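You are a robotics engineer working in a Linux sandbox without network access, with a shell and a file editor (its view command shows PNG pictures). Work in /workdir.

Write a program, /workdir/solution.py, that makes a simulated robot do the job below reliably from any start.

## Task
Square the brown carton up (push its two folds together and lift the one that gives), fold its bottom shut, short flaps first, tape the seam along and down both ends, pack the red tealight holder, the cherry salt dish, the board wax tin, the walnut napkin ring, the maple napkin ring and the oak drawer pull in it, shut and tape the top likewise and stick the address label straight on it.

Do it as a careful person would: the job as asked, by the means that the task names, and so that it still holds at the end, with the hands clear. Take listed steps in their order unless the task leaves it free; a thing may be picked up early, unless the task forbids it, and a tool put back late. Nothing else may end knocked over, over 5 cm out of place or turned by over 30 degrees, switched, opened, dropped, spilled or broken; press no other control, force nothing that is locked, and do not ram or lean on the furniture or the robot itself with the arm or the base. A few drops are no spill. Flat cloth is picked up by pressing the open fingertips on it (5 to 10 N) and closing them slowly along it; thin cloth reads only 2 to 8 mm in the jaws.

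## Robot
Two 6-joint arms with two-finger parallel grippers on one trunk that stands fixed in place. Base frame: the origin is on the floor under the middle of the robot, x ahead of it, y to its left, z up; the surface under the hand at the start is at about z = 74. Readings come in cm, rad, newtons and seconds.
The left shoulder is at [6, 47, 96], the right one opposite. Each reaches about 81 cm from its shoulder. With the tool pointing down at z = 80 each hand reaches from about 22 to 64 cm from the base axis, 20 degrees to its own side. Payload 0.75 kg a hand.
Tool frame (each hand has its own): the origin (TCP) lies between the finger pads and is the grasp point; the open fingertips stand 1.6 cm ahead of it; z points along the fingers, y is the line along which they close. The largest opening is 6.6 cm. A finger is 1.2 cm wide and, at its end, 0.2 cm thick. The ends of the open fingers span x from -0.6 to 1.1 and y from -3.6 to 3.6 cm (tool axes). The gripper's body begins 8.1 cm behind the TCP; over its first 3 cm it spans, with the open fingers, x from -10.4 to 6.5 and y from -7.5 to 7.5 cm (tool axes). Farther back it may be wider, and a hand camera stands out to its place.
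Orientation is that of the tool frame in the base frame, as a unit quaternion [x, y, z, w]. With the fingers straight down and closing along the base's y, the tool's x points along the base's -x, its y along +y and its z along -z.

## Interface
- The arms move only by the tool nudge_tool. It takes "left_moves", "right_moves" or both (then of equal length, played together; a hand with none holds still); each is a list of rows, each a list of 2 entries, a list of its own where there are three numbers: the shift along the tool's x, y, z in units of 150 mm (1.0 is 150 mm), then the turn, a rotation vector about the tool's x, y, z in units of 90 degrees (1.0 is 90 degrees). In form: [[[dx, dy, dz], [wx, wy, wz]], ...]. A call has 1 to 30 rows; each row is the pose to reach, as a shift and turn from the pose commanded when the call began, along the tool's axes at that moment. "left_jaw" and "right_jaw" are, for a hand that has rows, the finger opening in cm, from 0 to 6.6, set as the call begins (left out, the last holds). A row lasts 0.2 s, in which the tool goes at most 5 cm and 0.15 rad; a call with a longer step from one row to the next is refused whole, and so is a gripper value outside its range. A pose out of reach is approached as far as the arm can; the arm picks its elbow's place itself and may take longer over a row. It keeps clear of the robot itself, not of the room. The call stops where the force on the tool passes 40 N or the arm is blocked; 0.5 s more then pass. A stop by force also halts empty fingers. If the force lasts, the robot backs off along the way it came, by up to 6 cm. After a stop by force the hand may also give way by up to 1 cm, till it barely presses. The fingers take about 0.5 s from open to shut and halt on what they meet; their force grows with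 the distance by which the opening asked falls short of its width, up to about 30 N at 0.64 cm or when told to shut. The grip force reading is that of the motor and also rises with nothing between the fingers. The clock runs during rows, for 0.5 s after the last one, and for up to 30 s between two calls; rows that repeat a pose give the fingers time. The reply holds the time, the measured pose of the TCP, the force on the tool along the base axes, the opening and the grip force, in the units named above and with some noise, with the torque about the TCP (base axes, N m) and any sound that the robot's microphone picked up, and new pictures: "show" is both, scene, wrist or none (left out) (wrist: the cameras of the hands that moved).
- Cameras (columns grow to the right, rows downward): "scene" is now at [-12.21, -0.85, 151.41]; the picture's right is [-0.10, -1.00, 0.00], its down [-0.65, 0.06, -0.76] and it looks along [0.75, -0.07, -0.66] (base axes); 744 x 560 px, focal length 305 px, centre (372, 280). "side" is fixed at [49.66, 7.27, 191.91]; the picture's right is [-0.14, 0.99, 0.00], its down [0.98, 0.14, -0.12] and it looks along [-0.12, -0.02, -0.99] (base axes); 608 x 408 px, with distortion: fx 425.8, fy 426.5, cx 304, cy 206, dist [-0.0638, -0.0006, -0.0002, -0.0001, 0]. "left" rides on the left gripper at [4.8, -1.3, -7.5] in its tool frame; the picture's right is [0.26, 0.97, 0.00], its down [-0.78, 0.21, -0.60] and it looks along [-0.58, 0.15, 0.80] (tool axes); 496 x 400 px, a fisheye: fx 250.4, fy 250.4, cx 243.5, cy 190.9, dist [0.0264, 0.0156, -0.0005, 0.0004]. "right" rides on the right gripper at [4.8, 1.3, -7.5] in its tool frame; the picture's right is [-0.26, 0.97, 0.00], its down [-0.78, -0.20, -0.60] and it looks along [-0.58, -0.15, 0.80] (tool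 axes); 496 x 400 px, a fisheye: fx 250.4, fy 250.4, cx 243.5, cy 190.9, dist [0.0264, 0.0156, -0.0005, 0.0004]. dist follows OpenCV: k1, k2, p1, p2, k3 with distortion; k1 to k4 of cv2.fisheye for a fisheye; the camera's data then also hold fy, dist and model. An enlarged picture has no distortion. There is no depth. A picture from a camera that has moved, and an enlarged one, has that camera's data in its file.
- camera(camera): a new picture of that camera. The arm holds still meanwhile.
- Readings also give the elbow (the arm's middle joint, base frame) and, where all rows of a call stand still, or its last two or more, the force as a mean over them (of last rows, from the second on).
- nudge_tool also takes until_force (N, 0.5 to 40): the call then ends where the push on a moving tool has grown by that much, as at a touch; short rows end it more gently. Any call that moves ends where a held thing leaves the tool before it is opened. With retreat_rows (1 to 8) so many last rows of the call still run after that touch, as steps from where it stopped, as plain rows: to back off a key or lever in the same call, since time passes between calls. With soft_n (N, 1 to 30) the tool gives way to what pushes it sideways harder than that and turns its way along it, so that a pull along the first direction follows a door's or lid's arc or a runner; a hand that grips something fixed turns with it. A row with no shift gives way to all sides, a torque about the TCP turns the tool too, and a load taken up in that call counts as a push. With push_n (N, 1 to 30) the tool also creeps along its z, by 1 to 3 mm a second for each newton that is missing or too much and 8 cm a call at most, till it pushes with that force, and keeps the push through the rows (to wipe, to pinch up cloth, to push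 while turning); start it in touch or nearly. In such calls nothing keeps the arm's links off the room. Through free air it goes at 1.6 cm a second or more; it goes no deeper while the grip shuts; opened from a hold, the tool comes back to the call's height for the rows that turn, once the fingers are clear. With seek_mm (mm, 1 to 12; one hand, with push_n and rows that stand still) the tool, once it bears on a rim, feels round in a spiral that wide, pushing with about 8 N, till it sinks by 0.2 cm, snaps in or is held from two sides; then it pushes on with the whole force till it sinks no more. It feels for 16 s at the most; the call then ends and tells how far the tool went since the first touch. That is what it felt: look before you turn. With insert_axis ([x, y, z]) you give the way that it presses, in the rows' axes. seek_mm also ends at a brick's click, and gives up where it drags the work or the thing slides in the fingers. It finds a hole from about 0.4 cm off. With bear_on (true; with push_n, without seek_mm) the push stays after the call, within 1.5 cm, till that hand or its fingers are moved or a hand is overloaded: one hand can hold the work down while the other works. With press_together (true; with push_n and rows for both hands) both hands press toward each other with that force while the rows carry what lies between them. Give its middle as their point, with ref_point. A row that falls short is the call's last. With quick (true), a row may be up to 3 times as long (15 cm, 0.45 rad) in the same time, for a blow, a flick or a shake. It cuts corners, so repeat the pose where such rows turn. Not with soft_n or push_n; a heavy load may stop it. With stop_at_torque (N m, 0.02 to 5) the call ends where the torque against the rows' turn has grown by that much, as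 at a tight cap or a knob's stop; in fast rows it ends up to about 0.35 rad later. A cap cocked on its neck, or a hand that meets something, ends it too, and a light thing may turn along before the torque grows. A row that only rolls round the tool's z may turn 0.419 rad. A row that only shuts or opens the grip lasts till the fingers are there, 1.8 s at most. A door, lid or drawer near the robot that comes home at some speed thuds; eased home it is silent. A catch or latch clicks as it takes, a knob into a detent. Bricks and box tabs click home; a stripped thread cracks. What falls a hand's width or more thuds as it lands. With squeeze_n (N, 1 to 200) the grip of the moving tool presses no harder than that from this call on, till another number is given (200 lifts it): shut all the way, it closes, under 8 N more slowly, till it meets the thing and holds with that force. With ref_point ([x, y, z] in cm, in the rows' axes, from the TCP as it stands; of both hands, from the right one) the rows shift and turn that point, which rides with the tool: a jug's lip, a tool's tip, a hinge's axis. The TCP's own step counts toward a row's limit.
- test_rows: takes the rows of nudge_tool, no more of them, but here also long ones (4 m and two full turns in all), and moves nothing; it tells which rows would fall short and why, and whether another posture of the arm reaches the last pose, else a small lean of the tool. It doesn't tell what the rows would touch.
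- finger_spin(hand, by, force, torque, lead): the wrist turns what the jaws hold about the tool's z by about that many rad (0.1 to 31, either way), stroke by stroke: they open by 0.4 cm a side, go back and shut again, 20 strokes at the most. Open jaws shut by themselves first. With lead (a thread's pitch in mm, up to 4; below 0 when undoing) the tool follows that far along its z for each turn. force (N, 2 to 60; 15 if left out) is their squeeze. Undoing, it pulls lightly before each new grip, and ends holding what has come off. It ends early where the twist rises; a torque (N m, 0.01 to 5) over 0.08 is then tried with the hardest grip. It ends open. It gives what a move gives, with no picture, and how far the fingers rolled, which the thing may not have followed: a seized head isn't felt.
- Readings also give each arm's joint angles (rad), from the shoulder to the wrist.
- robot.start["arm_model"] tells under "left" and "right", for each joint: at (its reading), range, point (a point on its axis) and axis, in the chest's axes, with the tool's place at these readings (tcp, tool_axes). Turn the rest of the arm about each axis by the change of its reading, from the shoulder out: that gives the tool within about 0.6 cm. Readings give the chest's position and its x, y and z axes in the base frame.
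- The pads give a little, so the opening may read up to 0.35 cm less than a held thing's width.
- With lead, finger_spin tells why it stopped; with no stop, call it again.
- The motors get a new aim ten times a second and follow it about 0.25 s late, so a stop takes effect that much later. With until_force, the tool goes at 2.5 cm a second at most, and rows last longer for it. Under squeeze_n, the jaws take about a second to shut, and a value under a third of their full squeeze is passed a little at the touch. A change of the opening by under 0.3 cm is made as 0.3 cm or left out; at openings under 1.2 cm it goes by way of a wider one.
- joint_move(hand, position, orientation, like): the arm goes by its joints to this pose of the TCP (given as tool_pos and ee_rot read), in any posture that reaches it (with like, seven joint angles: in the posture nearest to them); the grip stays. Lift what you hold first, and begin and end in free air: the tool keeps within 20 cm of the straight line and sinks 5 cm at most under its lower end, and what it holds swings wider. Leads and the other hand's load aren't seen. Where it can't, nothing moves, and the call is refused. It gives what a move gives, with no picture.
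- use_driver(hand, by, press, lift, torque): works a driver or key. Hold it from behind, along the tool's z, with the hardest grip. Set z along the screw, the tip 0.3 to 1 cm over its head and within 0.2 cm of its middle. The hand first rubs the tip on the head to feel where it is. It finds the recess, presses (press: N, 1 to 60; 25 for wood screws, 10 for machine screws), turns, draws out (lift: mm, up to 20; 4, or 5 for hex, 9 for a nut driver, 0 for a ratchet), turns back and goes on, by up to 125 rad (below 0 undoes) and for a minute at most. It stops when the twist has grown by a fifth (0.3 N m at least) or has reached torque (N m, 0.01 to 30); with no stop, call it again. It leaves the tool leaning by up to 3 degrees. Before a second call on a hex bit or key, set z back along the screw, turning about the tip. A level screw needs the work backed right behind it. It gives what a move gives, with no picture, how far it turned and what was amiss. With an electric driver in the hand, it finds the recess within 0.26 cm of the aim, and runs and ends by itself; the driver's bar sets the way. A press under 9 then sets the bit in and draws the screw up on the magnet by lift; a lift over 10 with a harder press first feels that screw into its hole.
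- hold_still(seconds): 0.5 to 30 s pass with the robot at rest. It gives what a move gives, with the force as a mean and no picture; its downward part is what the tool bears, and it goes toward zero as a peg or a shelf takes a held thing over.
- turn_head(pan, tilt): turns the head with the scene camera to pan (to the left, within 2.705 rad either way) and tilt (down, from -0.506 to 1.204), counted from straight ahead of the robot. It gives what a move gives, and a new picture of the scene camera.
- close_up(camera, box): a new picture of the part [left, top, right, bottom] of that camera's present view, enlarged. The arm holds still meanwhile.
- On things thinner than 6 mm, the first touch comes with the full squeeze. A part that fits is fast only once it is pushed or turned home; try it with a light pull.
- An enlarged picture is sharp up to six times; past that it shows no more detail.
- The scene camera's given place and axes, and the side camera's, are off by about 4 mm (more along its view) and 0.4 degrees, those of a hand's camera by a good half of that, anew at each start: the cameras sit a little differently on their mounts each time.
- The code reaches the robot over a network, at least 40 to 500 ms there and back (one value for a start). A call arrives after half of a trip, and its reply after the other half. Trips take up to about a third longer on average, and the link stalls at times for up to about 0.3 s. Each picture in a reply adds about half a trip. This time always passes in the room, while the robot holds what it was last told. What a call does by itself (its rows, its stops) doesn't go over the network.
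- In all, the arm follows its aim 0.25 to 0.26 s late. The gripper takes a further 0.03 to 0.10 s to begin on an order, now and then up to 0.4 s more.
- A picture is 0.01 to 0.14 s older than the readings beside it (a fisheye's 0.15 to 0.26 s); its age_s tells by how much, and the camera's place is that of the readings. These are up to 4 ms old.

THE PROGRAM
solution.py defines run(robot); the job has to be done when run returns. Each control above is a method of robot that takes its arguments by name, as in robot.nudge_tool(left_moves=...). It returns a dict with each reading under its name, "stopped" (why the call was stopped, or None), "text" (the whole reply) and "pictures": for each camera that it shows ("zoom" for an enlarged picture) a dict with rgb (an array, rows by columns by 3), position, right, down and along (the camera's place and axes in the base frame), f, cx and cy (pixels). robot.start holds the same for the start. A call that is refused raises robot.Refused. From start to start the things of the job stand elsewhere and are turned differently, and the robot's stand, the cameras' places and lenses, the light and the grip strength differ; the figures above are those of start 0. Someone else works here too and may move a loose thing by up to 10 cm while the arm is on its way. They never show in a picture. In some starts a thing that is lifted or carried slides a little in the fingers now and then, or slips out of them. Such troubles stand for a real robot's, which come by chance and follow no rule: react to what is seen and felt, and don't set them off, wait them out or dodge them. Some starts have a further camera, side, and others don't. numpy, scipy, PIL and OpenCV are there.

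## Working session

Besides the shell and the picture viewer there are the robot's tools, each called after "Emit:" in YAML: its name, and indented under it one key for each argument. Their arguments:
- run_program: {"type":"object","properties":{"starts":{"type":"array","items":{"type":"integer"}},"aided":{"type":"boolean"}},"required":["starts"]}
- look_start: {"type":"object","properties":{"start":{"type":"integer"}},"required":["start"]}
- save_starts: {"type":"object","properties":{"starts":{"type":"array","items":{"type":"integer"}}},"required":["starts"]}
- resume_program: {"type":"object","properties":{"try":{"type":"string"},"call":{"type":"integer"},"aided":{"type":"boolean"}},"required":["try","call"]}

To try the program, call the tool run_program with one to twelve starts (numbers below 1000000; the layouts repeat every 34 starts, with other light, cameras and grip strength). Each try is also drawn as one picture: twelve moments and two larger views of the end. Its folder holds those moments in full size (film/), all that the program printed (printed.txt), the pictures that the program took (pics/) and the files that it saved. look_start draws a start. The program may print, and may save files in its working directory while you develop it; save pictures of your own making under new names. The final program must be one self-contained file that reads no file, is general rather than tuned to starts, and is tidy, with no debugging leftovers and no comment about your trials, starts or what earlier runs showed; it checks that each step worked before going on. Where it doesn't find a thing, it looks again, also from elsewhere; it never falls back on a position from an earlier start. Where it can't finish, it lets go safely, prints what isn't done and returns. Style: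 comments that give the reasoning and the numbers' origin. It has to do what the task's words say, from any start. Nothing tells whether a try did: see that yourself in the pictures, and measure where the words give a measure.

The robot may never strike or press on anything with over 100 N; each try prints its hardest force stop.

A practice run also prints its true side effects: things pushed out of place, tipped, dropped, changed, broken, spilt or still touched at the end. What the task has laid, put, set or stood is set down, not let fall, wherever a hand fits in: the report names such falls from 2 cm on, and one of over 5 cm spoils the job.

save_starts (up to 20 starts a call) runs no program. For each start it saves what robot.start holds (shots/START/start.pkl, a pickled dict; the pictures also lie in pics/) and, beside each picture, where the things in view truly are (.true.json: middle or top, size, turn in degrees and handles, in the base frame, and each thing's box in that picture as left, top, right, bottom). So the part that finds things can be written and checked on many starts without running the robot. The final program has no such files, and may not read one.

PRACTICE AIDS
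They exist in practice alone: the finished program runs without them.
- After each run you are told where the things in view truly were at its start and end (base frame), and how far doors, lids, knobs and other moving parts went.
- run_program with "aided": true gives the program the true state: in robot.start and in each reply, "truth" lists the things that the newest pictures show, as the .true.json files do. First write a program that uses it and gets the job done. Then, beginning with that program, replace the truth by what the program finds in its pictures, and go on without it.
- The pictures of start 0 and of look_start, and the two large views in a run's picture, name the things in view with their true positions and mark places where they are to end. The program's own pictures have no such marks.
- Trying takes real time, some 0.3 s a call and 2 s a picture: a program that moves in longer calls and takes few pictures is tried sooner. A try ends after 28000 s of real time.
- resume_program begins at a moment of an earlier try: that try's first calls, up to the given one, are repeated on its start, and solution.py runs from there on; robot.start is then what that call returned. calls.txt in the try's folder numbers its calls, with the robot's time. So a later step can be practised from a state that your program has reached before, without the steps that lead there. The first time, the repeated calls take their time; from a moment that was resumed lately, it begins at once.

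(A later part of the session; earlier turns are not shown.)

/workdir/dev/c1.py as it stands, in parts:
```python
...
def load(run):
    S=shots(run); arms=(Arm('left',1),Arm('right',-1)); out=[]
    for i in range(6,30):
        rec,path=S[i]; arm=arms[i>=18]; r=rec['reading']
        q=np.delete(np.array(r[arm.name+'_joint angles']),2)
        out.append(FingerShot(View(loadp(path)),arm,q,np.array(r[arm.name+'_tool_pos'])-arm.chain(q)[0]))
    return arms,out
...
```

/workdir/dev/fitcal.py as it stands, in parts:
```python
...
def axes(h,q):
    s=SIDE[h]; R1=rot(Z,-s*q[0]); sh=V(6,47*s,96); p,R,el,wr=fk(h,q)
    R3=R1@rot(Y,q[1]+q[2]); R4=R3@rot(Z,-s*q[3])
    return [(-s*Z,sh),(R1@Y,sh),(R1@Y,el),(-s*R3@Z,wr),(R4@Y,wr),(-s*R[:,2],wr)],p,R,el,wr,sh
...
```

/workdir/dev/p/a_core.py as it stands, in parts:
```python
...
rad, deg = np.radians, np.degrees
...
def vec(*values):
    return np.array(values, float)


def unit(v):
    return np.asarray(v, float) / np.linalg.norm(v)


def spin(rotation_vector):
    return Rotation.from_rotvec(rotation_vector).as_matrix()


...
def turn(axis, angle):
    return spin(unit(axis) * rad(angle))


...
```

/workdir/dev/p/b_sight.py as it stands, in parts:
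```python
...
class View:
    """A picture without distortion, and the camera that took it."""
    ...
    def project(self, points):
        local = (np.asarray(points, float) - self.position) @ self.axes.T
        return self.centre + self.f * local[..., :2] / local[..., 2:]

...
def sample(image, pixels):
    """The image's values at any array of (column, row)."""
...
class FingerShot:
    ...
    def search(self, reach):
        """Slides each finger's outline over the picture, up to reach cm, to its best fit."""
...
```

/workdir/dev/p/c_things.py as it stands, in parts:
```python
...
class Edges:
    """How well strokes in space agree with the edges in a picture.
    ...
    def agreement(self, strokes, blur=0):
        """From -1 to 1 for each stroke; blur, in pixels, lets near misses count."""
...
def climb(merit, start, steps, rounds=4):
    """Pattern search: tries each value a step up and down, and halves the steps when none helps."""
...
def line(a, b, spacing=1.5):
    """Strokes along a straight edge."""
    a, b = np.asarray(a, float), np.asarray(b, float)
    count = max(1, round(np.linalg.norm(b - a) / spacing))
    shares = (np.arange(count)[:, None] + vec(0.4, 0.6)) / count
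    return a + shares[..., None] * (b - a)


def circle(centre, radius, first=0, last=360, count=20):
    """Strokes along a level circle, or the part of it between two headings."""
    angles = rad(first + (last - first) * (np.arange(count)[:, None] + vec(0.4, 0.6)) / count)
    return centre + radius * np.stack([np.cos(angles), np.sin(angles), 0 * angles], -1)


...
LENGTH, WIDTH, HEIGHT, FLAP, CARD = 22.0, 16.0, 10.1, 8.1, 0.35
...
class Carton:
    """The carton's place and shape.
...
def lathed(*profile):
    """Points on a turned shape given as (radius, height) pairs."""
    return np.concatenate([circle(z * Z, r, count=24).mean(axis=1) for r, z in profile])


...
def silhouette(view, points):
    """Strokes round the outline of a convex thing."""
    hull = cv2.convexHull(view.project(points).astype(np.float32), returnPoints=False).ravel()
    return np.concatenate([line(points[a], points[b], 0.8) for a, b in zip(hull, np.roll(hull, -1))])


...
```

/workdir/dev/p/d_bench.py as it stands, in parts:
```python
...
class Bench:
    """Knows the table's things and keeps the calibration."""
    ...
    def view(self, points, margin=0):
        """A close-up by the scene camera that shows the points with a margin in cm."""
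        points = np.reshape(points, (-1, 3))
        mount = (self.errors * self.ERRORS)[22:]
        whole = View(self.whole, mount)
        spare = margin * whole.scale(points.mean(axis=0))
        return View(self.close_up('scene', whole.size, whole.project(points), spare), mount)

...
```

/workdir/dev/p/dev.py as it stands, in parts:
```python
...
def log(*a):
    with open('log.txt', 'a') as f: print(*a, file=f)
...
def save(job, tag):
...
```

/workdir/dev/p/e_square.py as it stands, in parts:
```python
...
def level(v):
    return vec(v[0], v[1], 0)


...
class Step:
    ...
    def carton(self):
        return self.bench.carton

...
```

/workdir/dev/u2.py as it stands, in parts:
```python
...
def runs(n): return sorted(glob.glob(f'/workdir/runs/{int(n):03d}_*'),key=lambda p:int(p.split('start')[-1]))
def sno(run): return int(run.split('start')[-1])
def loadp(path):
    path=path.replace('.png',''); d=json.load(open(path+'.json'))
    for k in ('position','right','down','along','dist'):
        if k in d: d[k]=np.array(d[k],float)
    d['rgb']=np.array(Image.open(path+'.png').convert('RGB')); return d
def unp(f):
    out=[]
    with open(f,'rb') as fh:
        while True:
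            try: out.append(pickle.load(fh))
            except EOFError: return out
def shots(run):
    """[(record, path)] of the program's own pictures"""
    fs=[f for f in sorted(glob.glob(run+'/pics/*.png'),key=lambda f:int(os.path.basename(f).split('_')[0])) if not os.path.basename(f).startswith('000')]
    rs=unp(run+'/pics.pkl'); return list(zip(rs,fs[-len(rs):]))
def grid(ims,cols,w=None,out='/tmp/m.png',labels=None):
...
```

View /tmp/m.png

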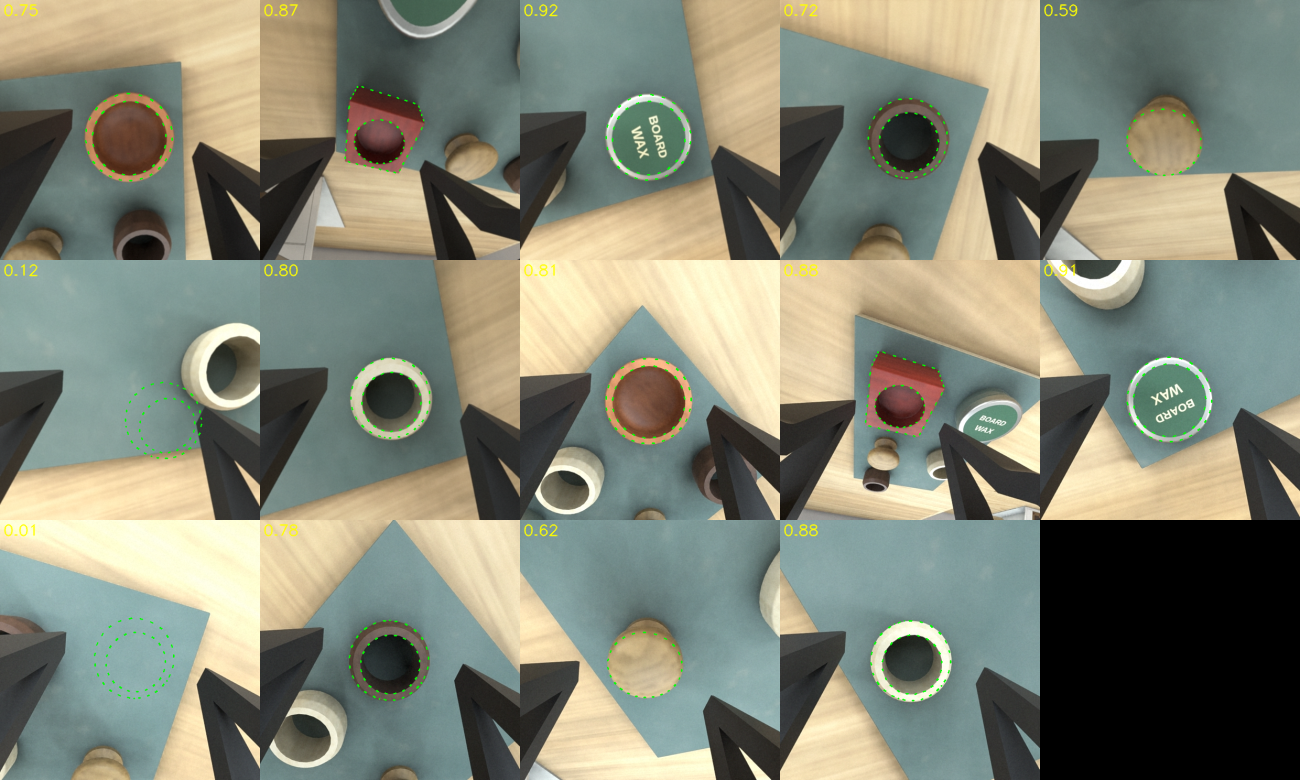

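```bash
cd /workdir/dev; cat > /tmp/t9.py <<'EOF'
import sys; sys.path.insert(0,'/workdir/dev')
from mock4 import *
ims=[];L=[]
for r in runs(78):
    try: V=unp(r+'/views.pkl')
    except Exception: continue
    for v in V:
        if v['tag']=='far leg': ims.append(v['rgb']); L.append(f"{sno(r)} {v['step']}")
grid(ims,4,330,labels=L)
EOF
python3 /tmp/t9.py; python3 - <<'EOF'
import glob
print(sorted(glob.glob('/workdir/runs/078_start1/film/*')))
EOF
```

```text
['/workdir/runs/078_start1/film/00_0s.png', '/workdir/runs/078_start1/film/01_30s.png', '/workdir/runs/078_start1/film/02_56s.png', '/workdir/runs/078_start1/film/03_94s.png', '/workdir/runs/078_start1/film/04_139s.png', '/workdir/runs/078_start1/film/05_213s.png', '/workdir/runs/078_start1/film/06_277s.png', '/workdir/runs/078_start1/film/07_385s.png', '/workdir/runs/078_start1/film/08_537s.png', '/workdir/runs/078_start1/film/09_707s.png', '/workdir/runs/078_start1/film/10_787s.png', '/workdir/runs/078_start1/film/11_913s.png']
```

View /tmp/m.png

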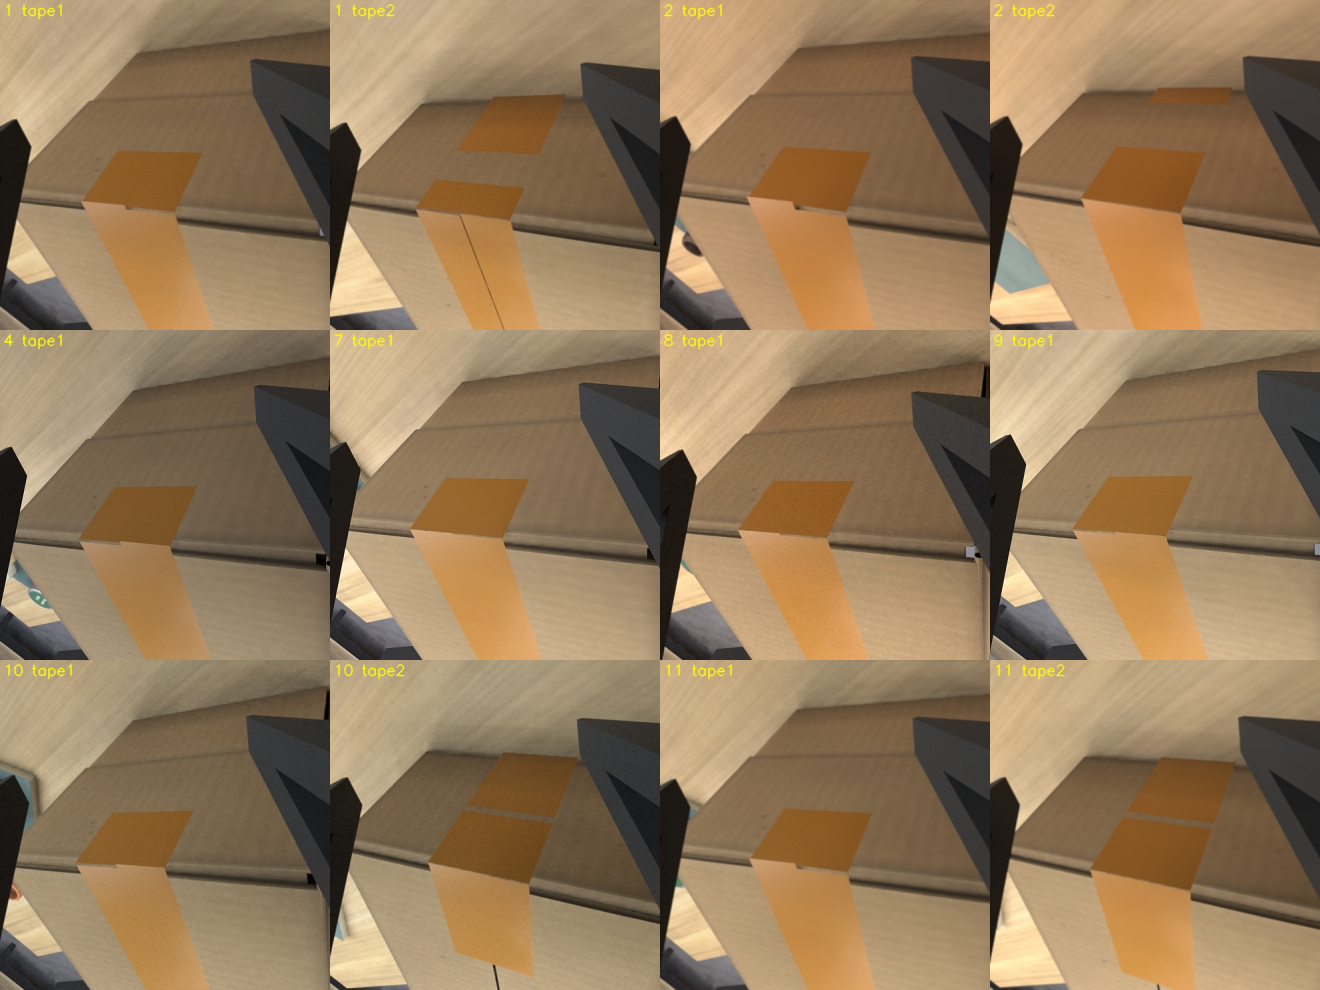

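View /workdir/runs/078_start1/film.png

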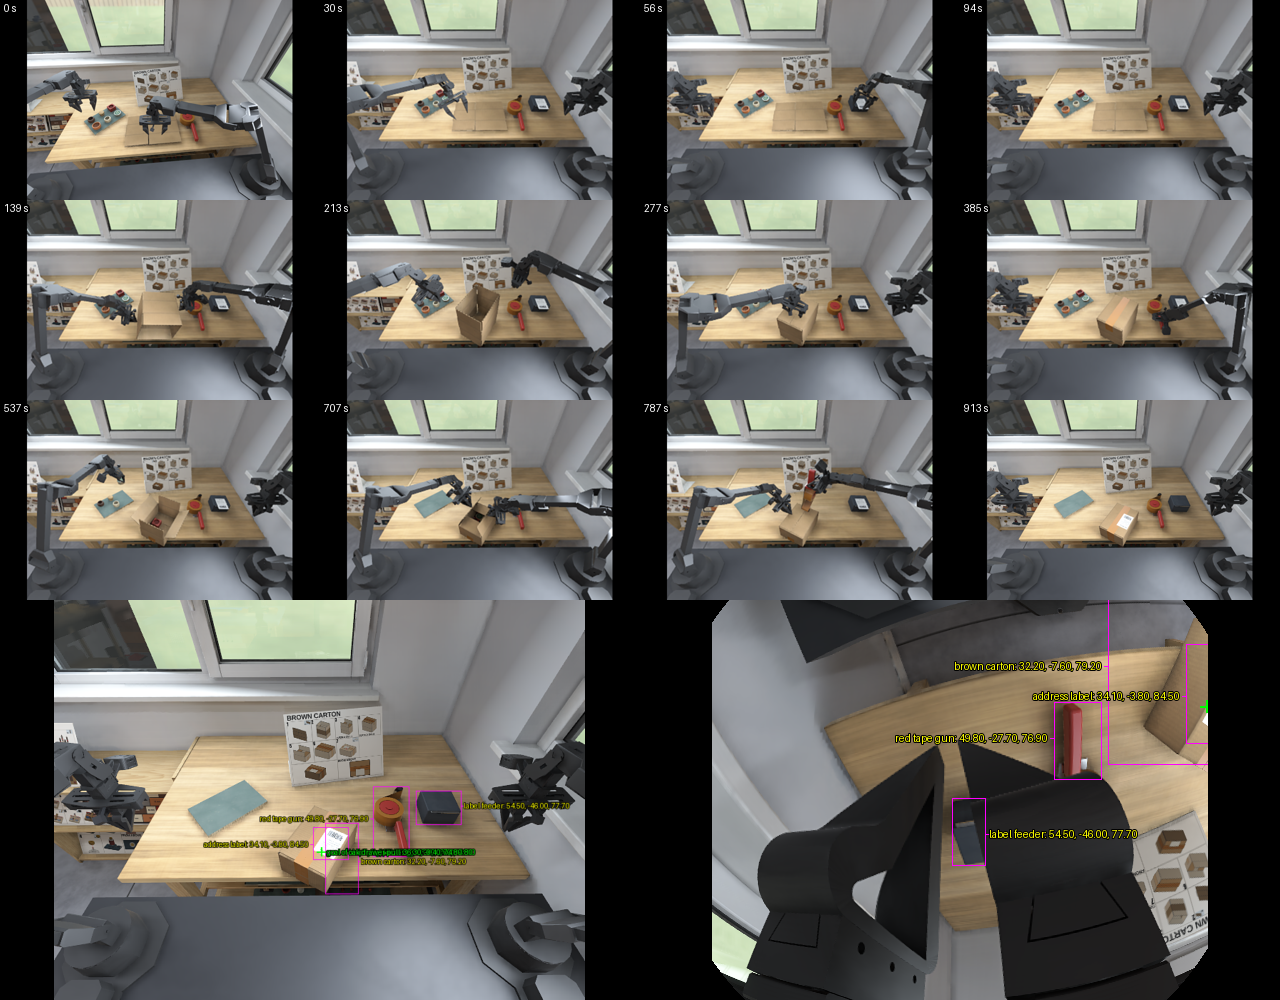

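```bash
cd /workdir; for s in 1 2 10 11; do echo "## $s"; grep -E "roller|held: l|gun gripped" runs/078_start$s/log.txt | grep -vE "stands|held|gripped|\(14.1|\(12.6, -2.6, 103, 0|\(8.3, 2.6|away|\(6.5" | sed -E 's/^ +\[[0-9]+\] //; s/rigid [-0-9.,]+ //; s/ lag [-0-9.,]+//; s/f90 b90 //; s/roller //; s/rip/r/g; s/,5.2|,13.[0-9]//' | cut -c1-120; done
```

```text
## 1
(12.6, -2.6, 103, 7, 0): 12.8,1.3,-2.0 p104 lean 8 w 2.46 r C 36.4,0.2 y-28 
(12.6, -1.3, 103, 7, 0): 12.6,0.8,-1.1 p105 lean 7 w 2.47 r C 36.3,0.2 y-28 
(8.3, 1.35, 90, 0, 8): 9.1,0.8,1.5 p88 lean 7 w 2.17 r C 36.5,0.2 y-28 
(0, 1.35, 82, 0, 8): 0.7,1.0,1.5 p81 lean 6 w 2.17 r,r C 36.5,0.2 y-28 
(-8.5, 1.35, 72, 0, 8): -8.2,1.4,1.5 p73 lean 5 w 2.17 r,r,r C 36.5,0.2 y-28 
(-14, 2.3, 50, 0, 0): -13.6,1.7,2.6 p49 lean 4 w 2.17  C 36.5,0.1 y-28 
(-12.6, -1.3, 35, 0, 0): -12.8,1.9,-1.3 p35 lean 5 w 2.17  C 36.5,0.1 y-28 
(-12.6, -1.3, 35, -6, 0): -12.8,0.6,-1.3 p37 lean 0 w 2.42 r C 36.5,0.1 y-28 
(-12.6, -4.8, 35, -6, 0): -12.7,0.5,-4.8 p36 lean 1 w 2.42 r C 36.5,0.1 y-28 
(-14.6, -4, 45, 0, 0): -17.5,0.4,-6.1 p55 lean 0 w 2.41  C 36.5,0.1 y-28 
(-16, 7, 75, 0, 0): -16.5,1.4,6.3 p77 lean 4 w 2.22 snap C 36.5,0.1 y-28 
(12.6, -2.6, 103, 7, 0): 12.6,1.2,-1.5 p106 lean 6 w 2.45 r C 36.2,-0.4 y-30 
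(12.6, -1.3, 103, 7, 0): 12.6,1.1,-0.6 p106 lean 6 w 2.45  C 36.2,-0.4 y-30 
(8.3, 1.35, 90, 0, 8): 9.7,0.7,1.5 p88 lean 5 w 2.18 r C 36.2,-0.4 y-30 
(0, 1.35, 82, 0, 8): 0.4,0.4,1.5 p83 lean 5 w 2.17 r,r C 36.2,-0.4 y-30 
(-8.5, 1.35, 72, 0, 8): -8.2,0.3,1.5 p73 lean 4 w 2.17 r,r,r C 36.2,-0.4 y-30 
(-14, 2.3, 50, 0, 0): -13.5,0.5,2.7 p50 lean 5 w 2.17  C 36.2,-0.4 y-30 
(-12.6, -1.3, 35, 0, 0): -12.7,0.5,-1.2 p35 lean 6 w 2.17  C 36.2,-0.4 y-30 
(-12.6, -1.3, 35, -6, 0): -12.6,-0.5,-1.1 p36 lean 3 w 2.42 r C 36.2,-0.4 y-30 
(-12.6, -4.8, 35, -6, 0): -12.6,-0.7,-4.6 p36 lean 3 w 2.42 r C 36.2,-0.4 y-30 
(-14.6, -4, 45, 0, 0): -17.2,-1.3,-6.1 p55 lean 1 w 2.42  C 36.2,-0.4 y-30 
(-16, 7, 75, 0, 0): -16.8,0.3,6.8 p78 lean 5 w 2.22 snap C 36.2,-0.4 y-30 
## 2
(12.6, -2.6, 103, 7, 0): 12.7,-0.1,-1.8 p105 lean 0 w 2.41 r C 35.8,1.0 y-31 
(12.6, -1.3, 103, 7, 0): 12.6,-0.4,-1.0 p106 lean -1 w 2.41 r C 35.8,1.0 y-31 
(8.3, 1.35, 90, 0, 8): 9.6,-0.7,1.3 p87 lean -0 w 2.18 r C 35.8,1.0 y-31 
(0, 1.35, 82, 0, 8): 1.2,-0.9,1.4 p81 lean -1 w 2.18 r,r C 35.7,0.9 y-31 
(-8.5, 1.35, 72, 0, 8): -8.1,-0.7,1.4 p73 lean -1 w 2.18 r,r,r C 35.6,0.8 y-31 
(-14, 2.3, 50, 0, 0): -13.5,-0.6,2.6 p50 lean 1 w 2.18  C 35.7,0.8 y-31 
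(-12.6, -1.3, 35, 0, 0): -12.8,-0.5,-1.4 p36 lean 1 w 2.18  C 35.7,0.8 y-31 
(-12.6, -1.3, 35, -6, 0): -10.9,-1.1,1.3 p28 lean -2 w 2.29 r C 35.9,0.7 y-30 
(-12.6, -4.8, 35, -6, 0): -7.4,-1.0,1.5 p17 lean -4 w 2.18 r C 35.9,0.7 y-30 
(-14.6, -4, 45, 0, 0): -10.3,-1.0,1.4 p31 lean -2 w 2.36 r,r C 35.9,0.6 y-30 
(-16, 7, 75, 0, 0): -16.6,-1.8,6.8 p76 lean -4 w 2.2  C 35.9,0.6 y-30 
(12.6, -2.6, 103, 7, 0): 12.7,-0.0,-1.8 p106 lean 1 w 2.39 r C 36.2,-0.2 y-31 
(12.6, -1.3, 103, 7, 0): 12.7,-0.2,-0.9 p106 lean 1 w 2.39 r C 36.2,-0.2 y-31 
(8.3, 1.35, 90, 0, 8): 9.1,-0.5,1.4 p88 lean -0 w 2.18 r C 36.2,-0.2 y-31 
(0, 1.35, 82, 0, 8): 0.5,-1.0,1.4 p81 lean 0 w 2.18 r,r C 36.2,-0.2 y-31 
(-8.5, 1.35, 72, 0, 8): -8.6,-1.2,1.3 p74 lean 0 w 2.18 r C 36.2,-0.2 y-31 
(-14, 2.3, 50, 0, 0): -13.7,-1.2,2.7 p49 lean 2 w 2.18  C 36.2,-0.2 y-31 
(-12.6, -1.3, 35, 0, 0): -12.7,-1.3,-1.2 p35 lean 2 w 2.18  C 36.2,-0.2 y-31 
(-12.6, -1.3, 35, -6, 0): -12.7,-1.8,-0.4 p34 lean 1 w 2.3  C 36.2,-0.2 y-31 
(-12.6, -4.8, 35, -6, 0): -12.6,-2.2,-3.8 p33 lean -0 w 2.32  C 36.2,-0.2 y-31 
(-14.6, -4, 45, 0, 0): -16.7,-2.7,-5.5 p53 lean -2 w 2.32 snap C 36.2,-0.2 y-31 
(-16, 7, 75, 0, 0): -17.4,-1.3,7.1 p79 lean 1 w 2.25  C 36.2,-0.2 y-31 
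## 10
(12.6, -2.6, 103, 7, 0): 12.6,0.6,-2.3 p104 lean 6 w 2.47 r C 35.9,0.8 y-26 
(12.6, -1.3, 103, 7, 0): 12.6,-0.2,-1.6 p104 lean 5 w 2.47 r C 35.9,0.8 y-26 
(8.3, 1.35, 90, 0, 8): 9.1,0.3,1.6 p87 lean 5 w 2.18 r C 35.9,0.8 y-26 
(0, 1.35, 82, 0, 8): 1.1,0.8,1.5 p80 lean 5 w 2.18 r,r C 35.9,0.8 y-26 
(-8.5, 1.35, 72, 0, 8): -7.4,1.3,1.4 p72 lean 3 w 2.18 r,r,r C 35.9,0.8 y-26 
(-14, 2.3, 50, 0, 0): -13.4,1.8,2.4 p49 lean 3 w 2.18  C 35.9,0.8 y-26 
(-12.6, -1.3, 35, 0, 0): -12.7,1.9,-1.3 p35 lean 3 w 2.18  C 35.9,0.8 y-26 
(-12.6, -1.3, 35, -6, 0): -12.8,0.8,-1.3 p36 lean 0 w 2.43 r C 35.9,0.8 y-26 
(-12.6, -4.8, 35, -6, 0): -12.8,0.7,-4.8 p35 lean 0 w 2.43 r C 35.9,0.8 y-26 
(-14.6, -4, 45, 0, 0): -17.5,0.4,-6.3 p56 lean -1 w 2.41  C 35.9,0.8 y-26 
(-16, 7, 75, 0, 0): -16.4,1.8,6.0 p77 lean 4 w 2.23 snap C 35.9,0.8 y-26 
(12.6, -2.6, 103, 7, 0): 12.8,1.2,-2.0 p105 lean 0 w 2.45 r C 36.1,0.9 y-37 
(12.6, -1.3, 103, 7, 0): 12.7,0.4,-0.9 p105 lean -1 w 2.45 r C 36.1,0.9 y-37 
(8.3, 1.35, 90, 0, 8): 9.5,-0.2,1.4 p88 lean -1 w 2.18 r C 36.1,0.9 y-37 
(0, 1.35, 82, 0, 8): 1.0,-1.5,1.4 p82 lean 1 w 2.18 r C 36.1,0.9 y-37 
(-8.5, 1.35, 72, 0, 8): -8.2,-2.6,1.3 p74 lean 2 w 2.18 snap C 36.1,0.9 y-37 
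(-14, 2.3, 50, 0, 0): -13.3,-2.9,2.6 p50 lean 6 w 2.18  C 36.1,0.9 y-37 
(-12.6, -1.3, 35, 0, 0): -12.9,-3.2,-1.7 p37 lean 7 w 2.18  C 36.1,0.9 y-37 
(-12.6, -1.3, 35, -6, 0): -12.7,-3.6,-1.3 p37 lean 5 w 2.45  C 36.1,0.9 y-37 
(-12.6, -4.8, 35, -6, 0): -12.7,-4.3,-5.3 p38 lean 3 w 2.48  C 36.1,0.9 y-37 
(-14.6, -4, 45, 0, 0): -16.8,-5.0,-6.4 p56 lean 1 w 2.45  C 36.1,0.9 y-37 
(-16, 7, 75, 0, 0): -16.5,-2.3,6.5 p79 lean 5 w 2.23  C 36.1,0.9 y-37 
## 11
(12.6, -2.6, 103, 7, 0): 12.6,1.0,-2.0 p105 lean 5 w 2.43 r C 36.2,0.4 y-31 
(12.6, -1.3, 103, 7, 0): 12.7,0.8,-1.2 p105 lean 4 w 2.43 r C 36.2,0.4 y-31 
(8.3, 1.35, 90, 0, 8): 9.0,0.9,1.6 p88 lean 5 w 2.16 r C 36.2,0.4 y-31 
(0, 1.35, 82, 0, 8): 0.5,0.7,1.5 p82 lean 5 w 2.16 r,r C 36.2,0.4 y-31 
(-8.5, 1.35, 72, 0, 8): -8.4,0.3,1.5 p74 lean 4 w 2.16 r,r,r C 36.2,0.4 y-31 
(-14, 2.3, 50, 0, 0): -13.6,0.4,2.5 p50 lean 5 w 2.16  C 36.2,0.4 y-31 
(-12.6, -1.3, 35, 0, 0): -12.9,0.3,-1.4 p36 lean 5 w 2.16  C 36.2,0.4 y-31 
(-12.6, -1.3, 35, -6, 0): -12.8,-0.1,-1.0 p35 lean 4 w 2.37 r C 36.2,0.4 y-31 
(-12.6, -4.8, 35, -6, 0): -12.7,-0.8,-4.7 p35 lean 2 w 2.4 r C 36.2,0.4 y-31 
(-14.6, -4, 45, 0, 0): -17.0,-1.2,-5.9 p54 lean 1 w 2.37  C 36.2,0.4 y-31 
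(-16, 7, 75, 0, 0): -16.1,0.4,6.3 p76 lean 5 w 2.19 snap C 36.2,0.4 y-31 
(12.6, -2.6, 103, 7, 0): 12.7,1.2,-1.8 p107 lean 2 w 2.4 r C 35.9,0.3 y-36 
(12.6, -1.3, 103, 7, 0): 12.6,0.3,-0.7 p107 lean -0 w 2.4 r C 35.9,0.3 y-36 
(8.3, 1.35, 90, 0, 8): 10.2,-0.4,1.4 p88 lean 0 w 2.16 r C 35.9,0.3 y-36 
(0, 1.35, 82, 0, 8): 1.3,-1.7,1.3 p82 lean 1 w 2.16 r,r C 35.9,0.3 y-36 
(-8.5, 1.35, 72, 0, 8): -7.7,-2.5,1.3 p74 lean 2 w 2.16 snap C 35.9,0.3 y-36 
(-14, 2.3, 50, 0, 0): -12.9,-2.9,2.5 p50 lean 5 w 2.16  C 35.9,0.3 y-36 
(-12.6, -1.3, 35, 0, 0): -12.9,-3.1,-1.5 p37 lean 7 w 2.16  C 35.9,0.3 y-36 
(-12.6, -1.3, 35, -6, 0): -12.7,-3.5,-1.4 p38 lean 4 w 2.43  C 35.9,0.2 y-36 
(-12.6, -4.8, 35, -6, 0): -12.6,-4.2,-5.0 p38 lean 2 w 2.46  C 35.9,0.2 y-36 
(-14.6, -4, 45, 0, 0): -16.2,-4.4,-5.9 p54 lean 2 w 2.37  C 35.9,0.2 y-36 
(-16, 7, 75, 0, 0): -15.6,-2.6,6.9 p77 lean 4 w 2.19  C 35.9,0.2 y-36 
```

```bash
cd /workdir/dev; cat > /tmp/t10.py <<'EOF'
import sys; sys.path.insert(0,'/workdir/dev')
from mock4 import *
def unwrap(view,c,side):
    """picture of an end wall (side=+-1) or the top (0), 10 px/cm"""
    a=np.arange(-8,8,.1)
    if side: P=c.top+side*(LENGTH/2+CARD)*c.e+a[None,:,None]*c.n-np.arange(-1,11,.1)[:,None,None]*Z
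    else: P=c.top+np.arange(12,-12,-.2)[:,None,None]*c.e+a[None,:,None]*c.n
    return sample(view.rgb,view.project(P))
ims=[];L=[]
for r in runs(78):
    if sno(r) not in (1,2,4,10,11): continue
    V=unp(r+'/views.pkl'); S=shots(r)
    for v in V:
        if v['tag']=='far leg':
            B=pickle.load(open(r+f"/ck_{v['step']}.pkl",'rb'))[0]; c=Carton(B.carton.state,B.carton.height)
            f=[f for rec,f in S if rec['n']>v['n']][0]; sv=View(loadp(f),(B.errors*Bench.ERRORS)[22:])
            ims+=[unwrap(View(v),c,1),unwrap(sv,c,0),unwrap(sv,c,-1)]; L+=[f"{sno(r)} {v['step']} far",'top','near']
grid(ims,6,None,labels=L); im=np.array(Image.open('/tmp/m.png')); Image.fromarray(cv2.resize(im,None,fx=1.35,fy=1.35)).save('/tmp/m.png')
EOF
python3 /tmp/t10.py
```

```text
(no output)
```

View /tmp/m.png

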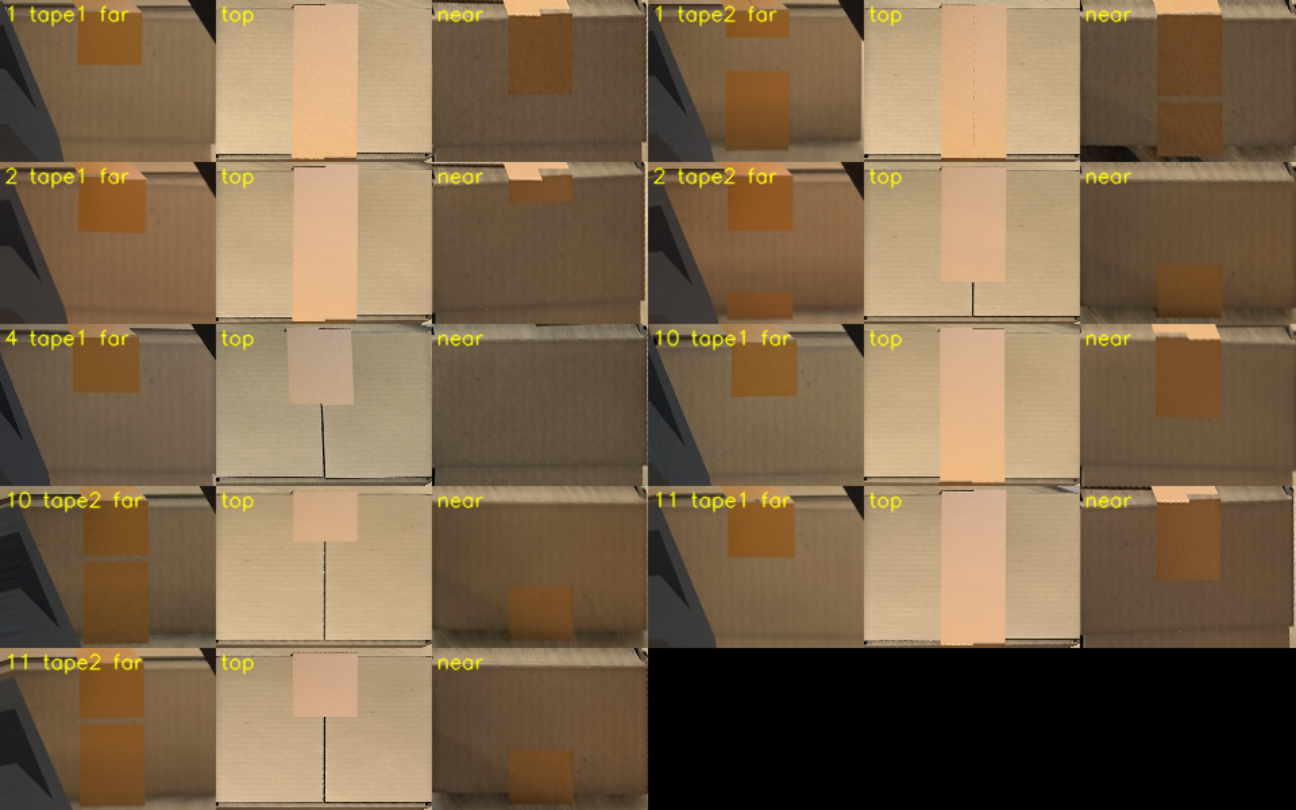

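```bash
cd /workdir/dev; cat > /tmp/t11.py <<'EOF'
import sys; sys.path.insert(0,'/workdir/dev')
from mock4 import *
ims=[];L=[]
for r in runs(78):
    if sno(r) not in (1,4,10): continue
    for v in unp(r+'/views.pkl'):
        if v['tag'] in('gun in hand','held') and v['step'] in('tape1','shut1'): ims.append(v['rgb']); L.append(f"{sno(r)} {v['step']}")
grid(ims[1::2]+ims[::2],3,430,labels=L[1::2]+L[::2])
EOF
python3 /tmp/t11.py
```

```text
(no output)
```

View /tmp/m.png

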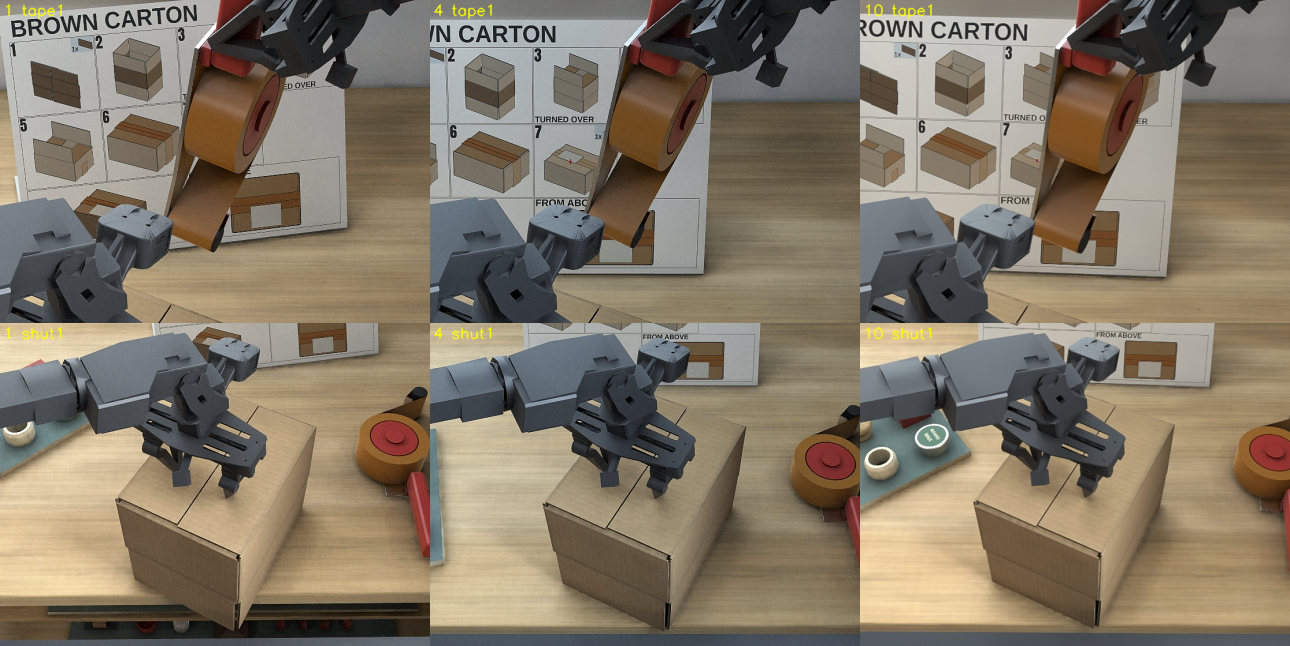

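```bash
cd /workdir; cat > /tmp/t12.py <<'EOF'
import re,glob,sys
for d in sorted(glob.glob(f'/workdir/runs/{sys.argv[1]}_*'),key=lambda p:int(p.split('start')[-1])):
    row=[]
    for l in open(d+'/log.txt'):
        m=re.search(r'\] (\(.*?\)|\w+): roller (\S+) rigid (\S+) p(\S+) lean (\S+) lag (\S+) w (\S+) (\S*)',l)
        if not m: continue
        r,g=[[float(x) for x in m[k].split(',')] for k in (2,3)]
        if m[1]=='stands': continue
        if m[1]=='away': print(d.split('start')[-1].rjust(2),' '.join(row)); row=[]; continue
        if re.match(r'\((12.6, -2.6|12.6, -1.3, 103|8.3, 1.35|0, |-8.5, 1.35|-12.6, -1.3|-12.6, -4.8)',m[1]): row.append(f"{g[1]:4.1f}{r[1]-g[1]:+4.1f}{'r'*m[8].count('rip')+'S'*m[8].count('snap'):3s}")
EOF
echo "   far0        farP        farUp       land        top0        top-8       near0       nearP       nearDown  (hand n, gun-in-jaws n)"; python3 /tmp/t12.py 078;  python3 /tmp/t12.py 076; python3 /tmp/t12.py 077
```

```text
   far0        farP        farUp       land        top0        top-8       near0       nearP       nearDown  (hand n, gun-in-jaws n)
 1 -1.1+1.9    -0.8+2.1r   -1.0+1.8r   -1.0+1.8r   -0.7+1.7rr  -0.2+1.6rrr  0.1+1.8     0.2+0.4r    0.1+0.4r  
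 1 -0.7+1.8    -0.6+1.8r   -1.0+2.1    -0.7+1.4r   -1.1+1.5rr  -1.1+1.4rrr -0.9+1.4    -0.8+0.3r   -1.0+0.3r  
 2 -0.4+0.4    -0.3+0.2r   -0.7+0.3r   -0.8+0.1r   -0.8-0.1rr  -0.6-0.1rrr -0.5+0.0    -0.3-0.8r    0.1-1.1r  
 2 -0.3+0.5    -0.4+0.4r   -0.8+0.6r   -0.5+0.0r   -1.1+0.1rr  -1.2+0.0r   -1.2-0.1    -1.0-0.8    -1.2-1.0   
 4 -1.3+3.4    -1.0+3.0r   -1.3+3.1r   -1.2+2.5r   -1.1+2.6rrr -0.1+2.2     0.1+2.3     0.1+1.0     0.1+0.9   
 7 -0.5+0.9    -0.4+1.0r   -0.7+1.0r   -0.6+0.6r   -0.4+0.8rr   0.3+0.5rrr  0.6+0.4     0.5+0.1r    0.5+0.0rr 
 8 -1.1+0.5    -0.9+0.7r   -1.3+0.4r   -1.1+0.2r   -1.1+0.4rr  -0.4+0.0rrr  0.0+0.2     0.1-0.1r    0.0-0.3r  
 9 -1.2+1.2    -0.8+1.3r   -1.2+1.1r   -1.0+1.0r   -0.9+0.9rr  -0.1+0.7rrr -0.1+0.9     0.1-0.1r   -0.1-0.7r  
10 -1.8+1.6    -1.3+1.9r   -1.8+1.6r   -1.5+1.8r   -1.1+1.9rr  -0.2+1.5rrr  0.3+1.6     0.0+0.8r   -0.0+0.7r  
10  0.3+1.7    -0.1+1.3r   -0.6+1.0r    0.0-0.2r   -1.5+0.0r   -2.7+0.1S   -3.1-0.1    -2.6-1.0    -2.7-1.6   
11 -0.0+1.3    -0.2+1.2r   -0.5+1.3r   -0.4+1.3r   -0.4+1.1rr  -0.4+0.7rrr -0.4+0.7    -0.2+0.1r   -0.2-0.6r  
11  0.3+1.4    -0.0+1.2r   -0.6+0.9r   -0.1-0.3r   -1.4-0.3rr  -2.4-0.1S   -2.8-0.3    -2.2-1.3    -2.5-1.7   
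 0 -0.5+1.2    -0.2+1.1r   -0.6+1.1r   -0.6+1.1r   -0.7+1.4rr   0.3+1.1rrr  0.5+1.1     0.5+0.4r    0.5-0.1rr 
 5  0.2+1.3     0.4+0.9r    0.0+1.0r    0.0+1.0r   -0.2+1.0rr  -0.1+0.9rrr  0.1+0.9     0.3-0.2r    0.2-0.3r  
27  0.2+1.1     0.2+1.0r   -0.2+0.7r   -0.1+1.1r   -0.3+1.0rr  -0.0+0.9rrr  0.1+0.9     0.1-0.1r    0.2-0.3r  
 5 -0.2+1.5     0.1+1.4r   -0.5+1.5r   -0.1+0.7r   -0.3+0.6rr  -0.1+0.3rrr -0.1+0.1     0.1-0.4r   -0.1-0.6r  
```

```bash
cd /workdir/dev; cat > /tmp/t13.py <<'EOF'
import sys; sys.path.insert(0,'/workdir/dev')
from mock4 import *
T=Taping
def marks(view,p,A):
    at=lambda P:p+(P-T.GRIP)@A.T
    web=[line((-2.0,-5.0,z),(10.3,-7.2,z),1) for z in (.5,5.3)]
    own=np.concatenate([circle(5.3*Z,5.4,count=30),circle(5.3*Z,3.75,count=24),circle(.5*Z,5.4,-150,-60,10),circle(vec(10.6,-6,5.4),1.22,count=12),*web])
    return np.concatenate([at(own),silhouette(view,at(lathed((1.22,.4),(1.22,5.4))+level(T.ROLLER)))])
ims=[];L=[]
for r in runs(78):
    for v in unp(r+'/views.pkl'):
        if v['tag']!='gun in hand': continue
        view=View(v); E=Edges(view); p,R=v['poses'][1]; A0=R@T.HELD.T; c=Carton(*v['carton'])
        def pose(x): return p+A0@vec(x[3],0,x[4]),A0@spin(rad(x[:3]))
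        def merit(x,b): return E.agreement(marks(view,*pose(x)),b).mean()
        x=max(([0,l,t,0,0] for l in range(-12,13,2) for t in (-4,-2,0,2,4)),key=lambda x:merit(np.array(x,float),4))
        for b,s in ((4,1),(1,.3)): x,top=climb(lambda x:merit(x,b),x,s*vec(2,1,1,.3,.3),3)
        P,A=pose(x); roller=P+A@(T.ROLLER-T.GRIP); rigid=p+A0@(T.ROLLER-T.GRIP)
        g_=v['truth']['red tape gun']; C=vec(*g_['centre']); u=unit(C-vec(*g_['handles'][0])); w=unit(np.cross(u,R[:,1])); a=turn(w,10.25)@u; tr=C+14*a+5.1*np.cross(w,a)
        print(sno(r),v['step'],x.round(1),f'{top:.2f}','seen-rigid',(c.axes@(roller-rigid)).round(1),'seen-truth',(c.axes@(roller-tr)).round(1))
        if sno(r) in (1,4,8) and v['step']=='tape1':
            im=v['rgb'].copy()
            for a,b in view.project(marks(view,P,A)): cv2.line(im,tuple(a.astype(int)),tuple(b.astype(int)),(0,255,0),2)
            q=view.project(roller).astype(int); ims.append(im[max(0,q[1]-400):q[1]+80,max(0,q[0]-130):q[0]+270]); L.append(f"{sno(r)}")
grid(ims,3,None,labels=L)
EOF
python3 /tmp/t13.py
```

```text
1 tape1 [-0.5  5.7  0.5  0.1  0. ] 0.55 seen-rigid [ 0.2  1.9 -0.1] seen-truth [-0.2  0.  -0.4]
1 tape2 [-0.4  5.8  1.1  0.   0. ] 0.57 seen-rigid [ 0.4  2.  -0. ] seen-truth [-0.1  0.1 -0.5]
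2 tape1 [-0.5  0.2  0.4 -0.1 -0. ] 0.62 seen-rigid [0.1 0.  0.1] seen-truth [ 0.  -0.6 -0.2]
2 tape2 [ 0.   0.2  1.  -0.1  0. ] 0.57 seen-rigid [0.3 0.1 0.1] seen-truth [ 0.  -0.3 -0.2]
4 tape1 [-0.4  9.5  1.7  0.5 -0. ] 0.56 seen-rigid [ 0.6  3.3 -0.4] seen-truth [ 0.4 -0.1 -0.7]
7 tape1 [-0.6  4.   1.   0.2  0. ] 0.59 seen-rigid [ 0.4  1.3 -0.2] seen-truth [ 0.2  0.4 -0.5]
8 tape1 [-0.5  1.1  1.6  0.3 -0. ] 0.60 seen-rigid [ 0.6  0.4 -0.4] seen-truth [ 1.  -0.3 -0.7]
9 tape1 [0.4 3.1 1.2 0.5 0. ] 0.61 seen-rigid [ 0.5  1.1 -0.5] seen-truth [ 0.5 -0.  -0.6]
10 tape1 [0.2 5.  5.1 1.1 0. ] 0.50 seen-rigid [ 1.9  1.7 -1.2] seen-truth [ 2.1  0.  -1.2]
10 tape2 [-0.2  3.8  2.   0.5  0. ] 0.58 seen-rigid [ 0.7  1.3 -0.6] seen-truth [ 1.  -0.4 -0.8]
11 tape1 [-0.4  4.8  1.6  0.5  0.1] 0.58 seen-rigid [ 0.6  1.6 -0.5] seen-truth [ 0.2  0.  -0.7]
11 tape2 [-0.6  4.4  1.   0.1  0. ] 0.58 seen-rigid [ 0.4  1.5 -0.2] seen-truth [-0.  -0.  -0.5]
```

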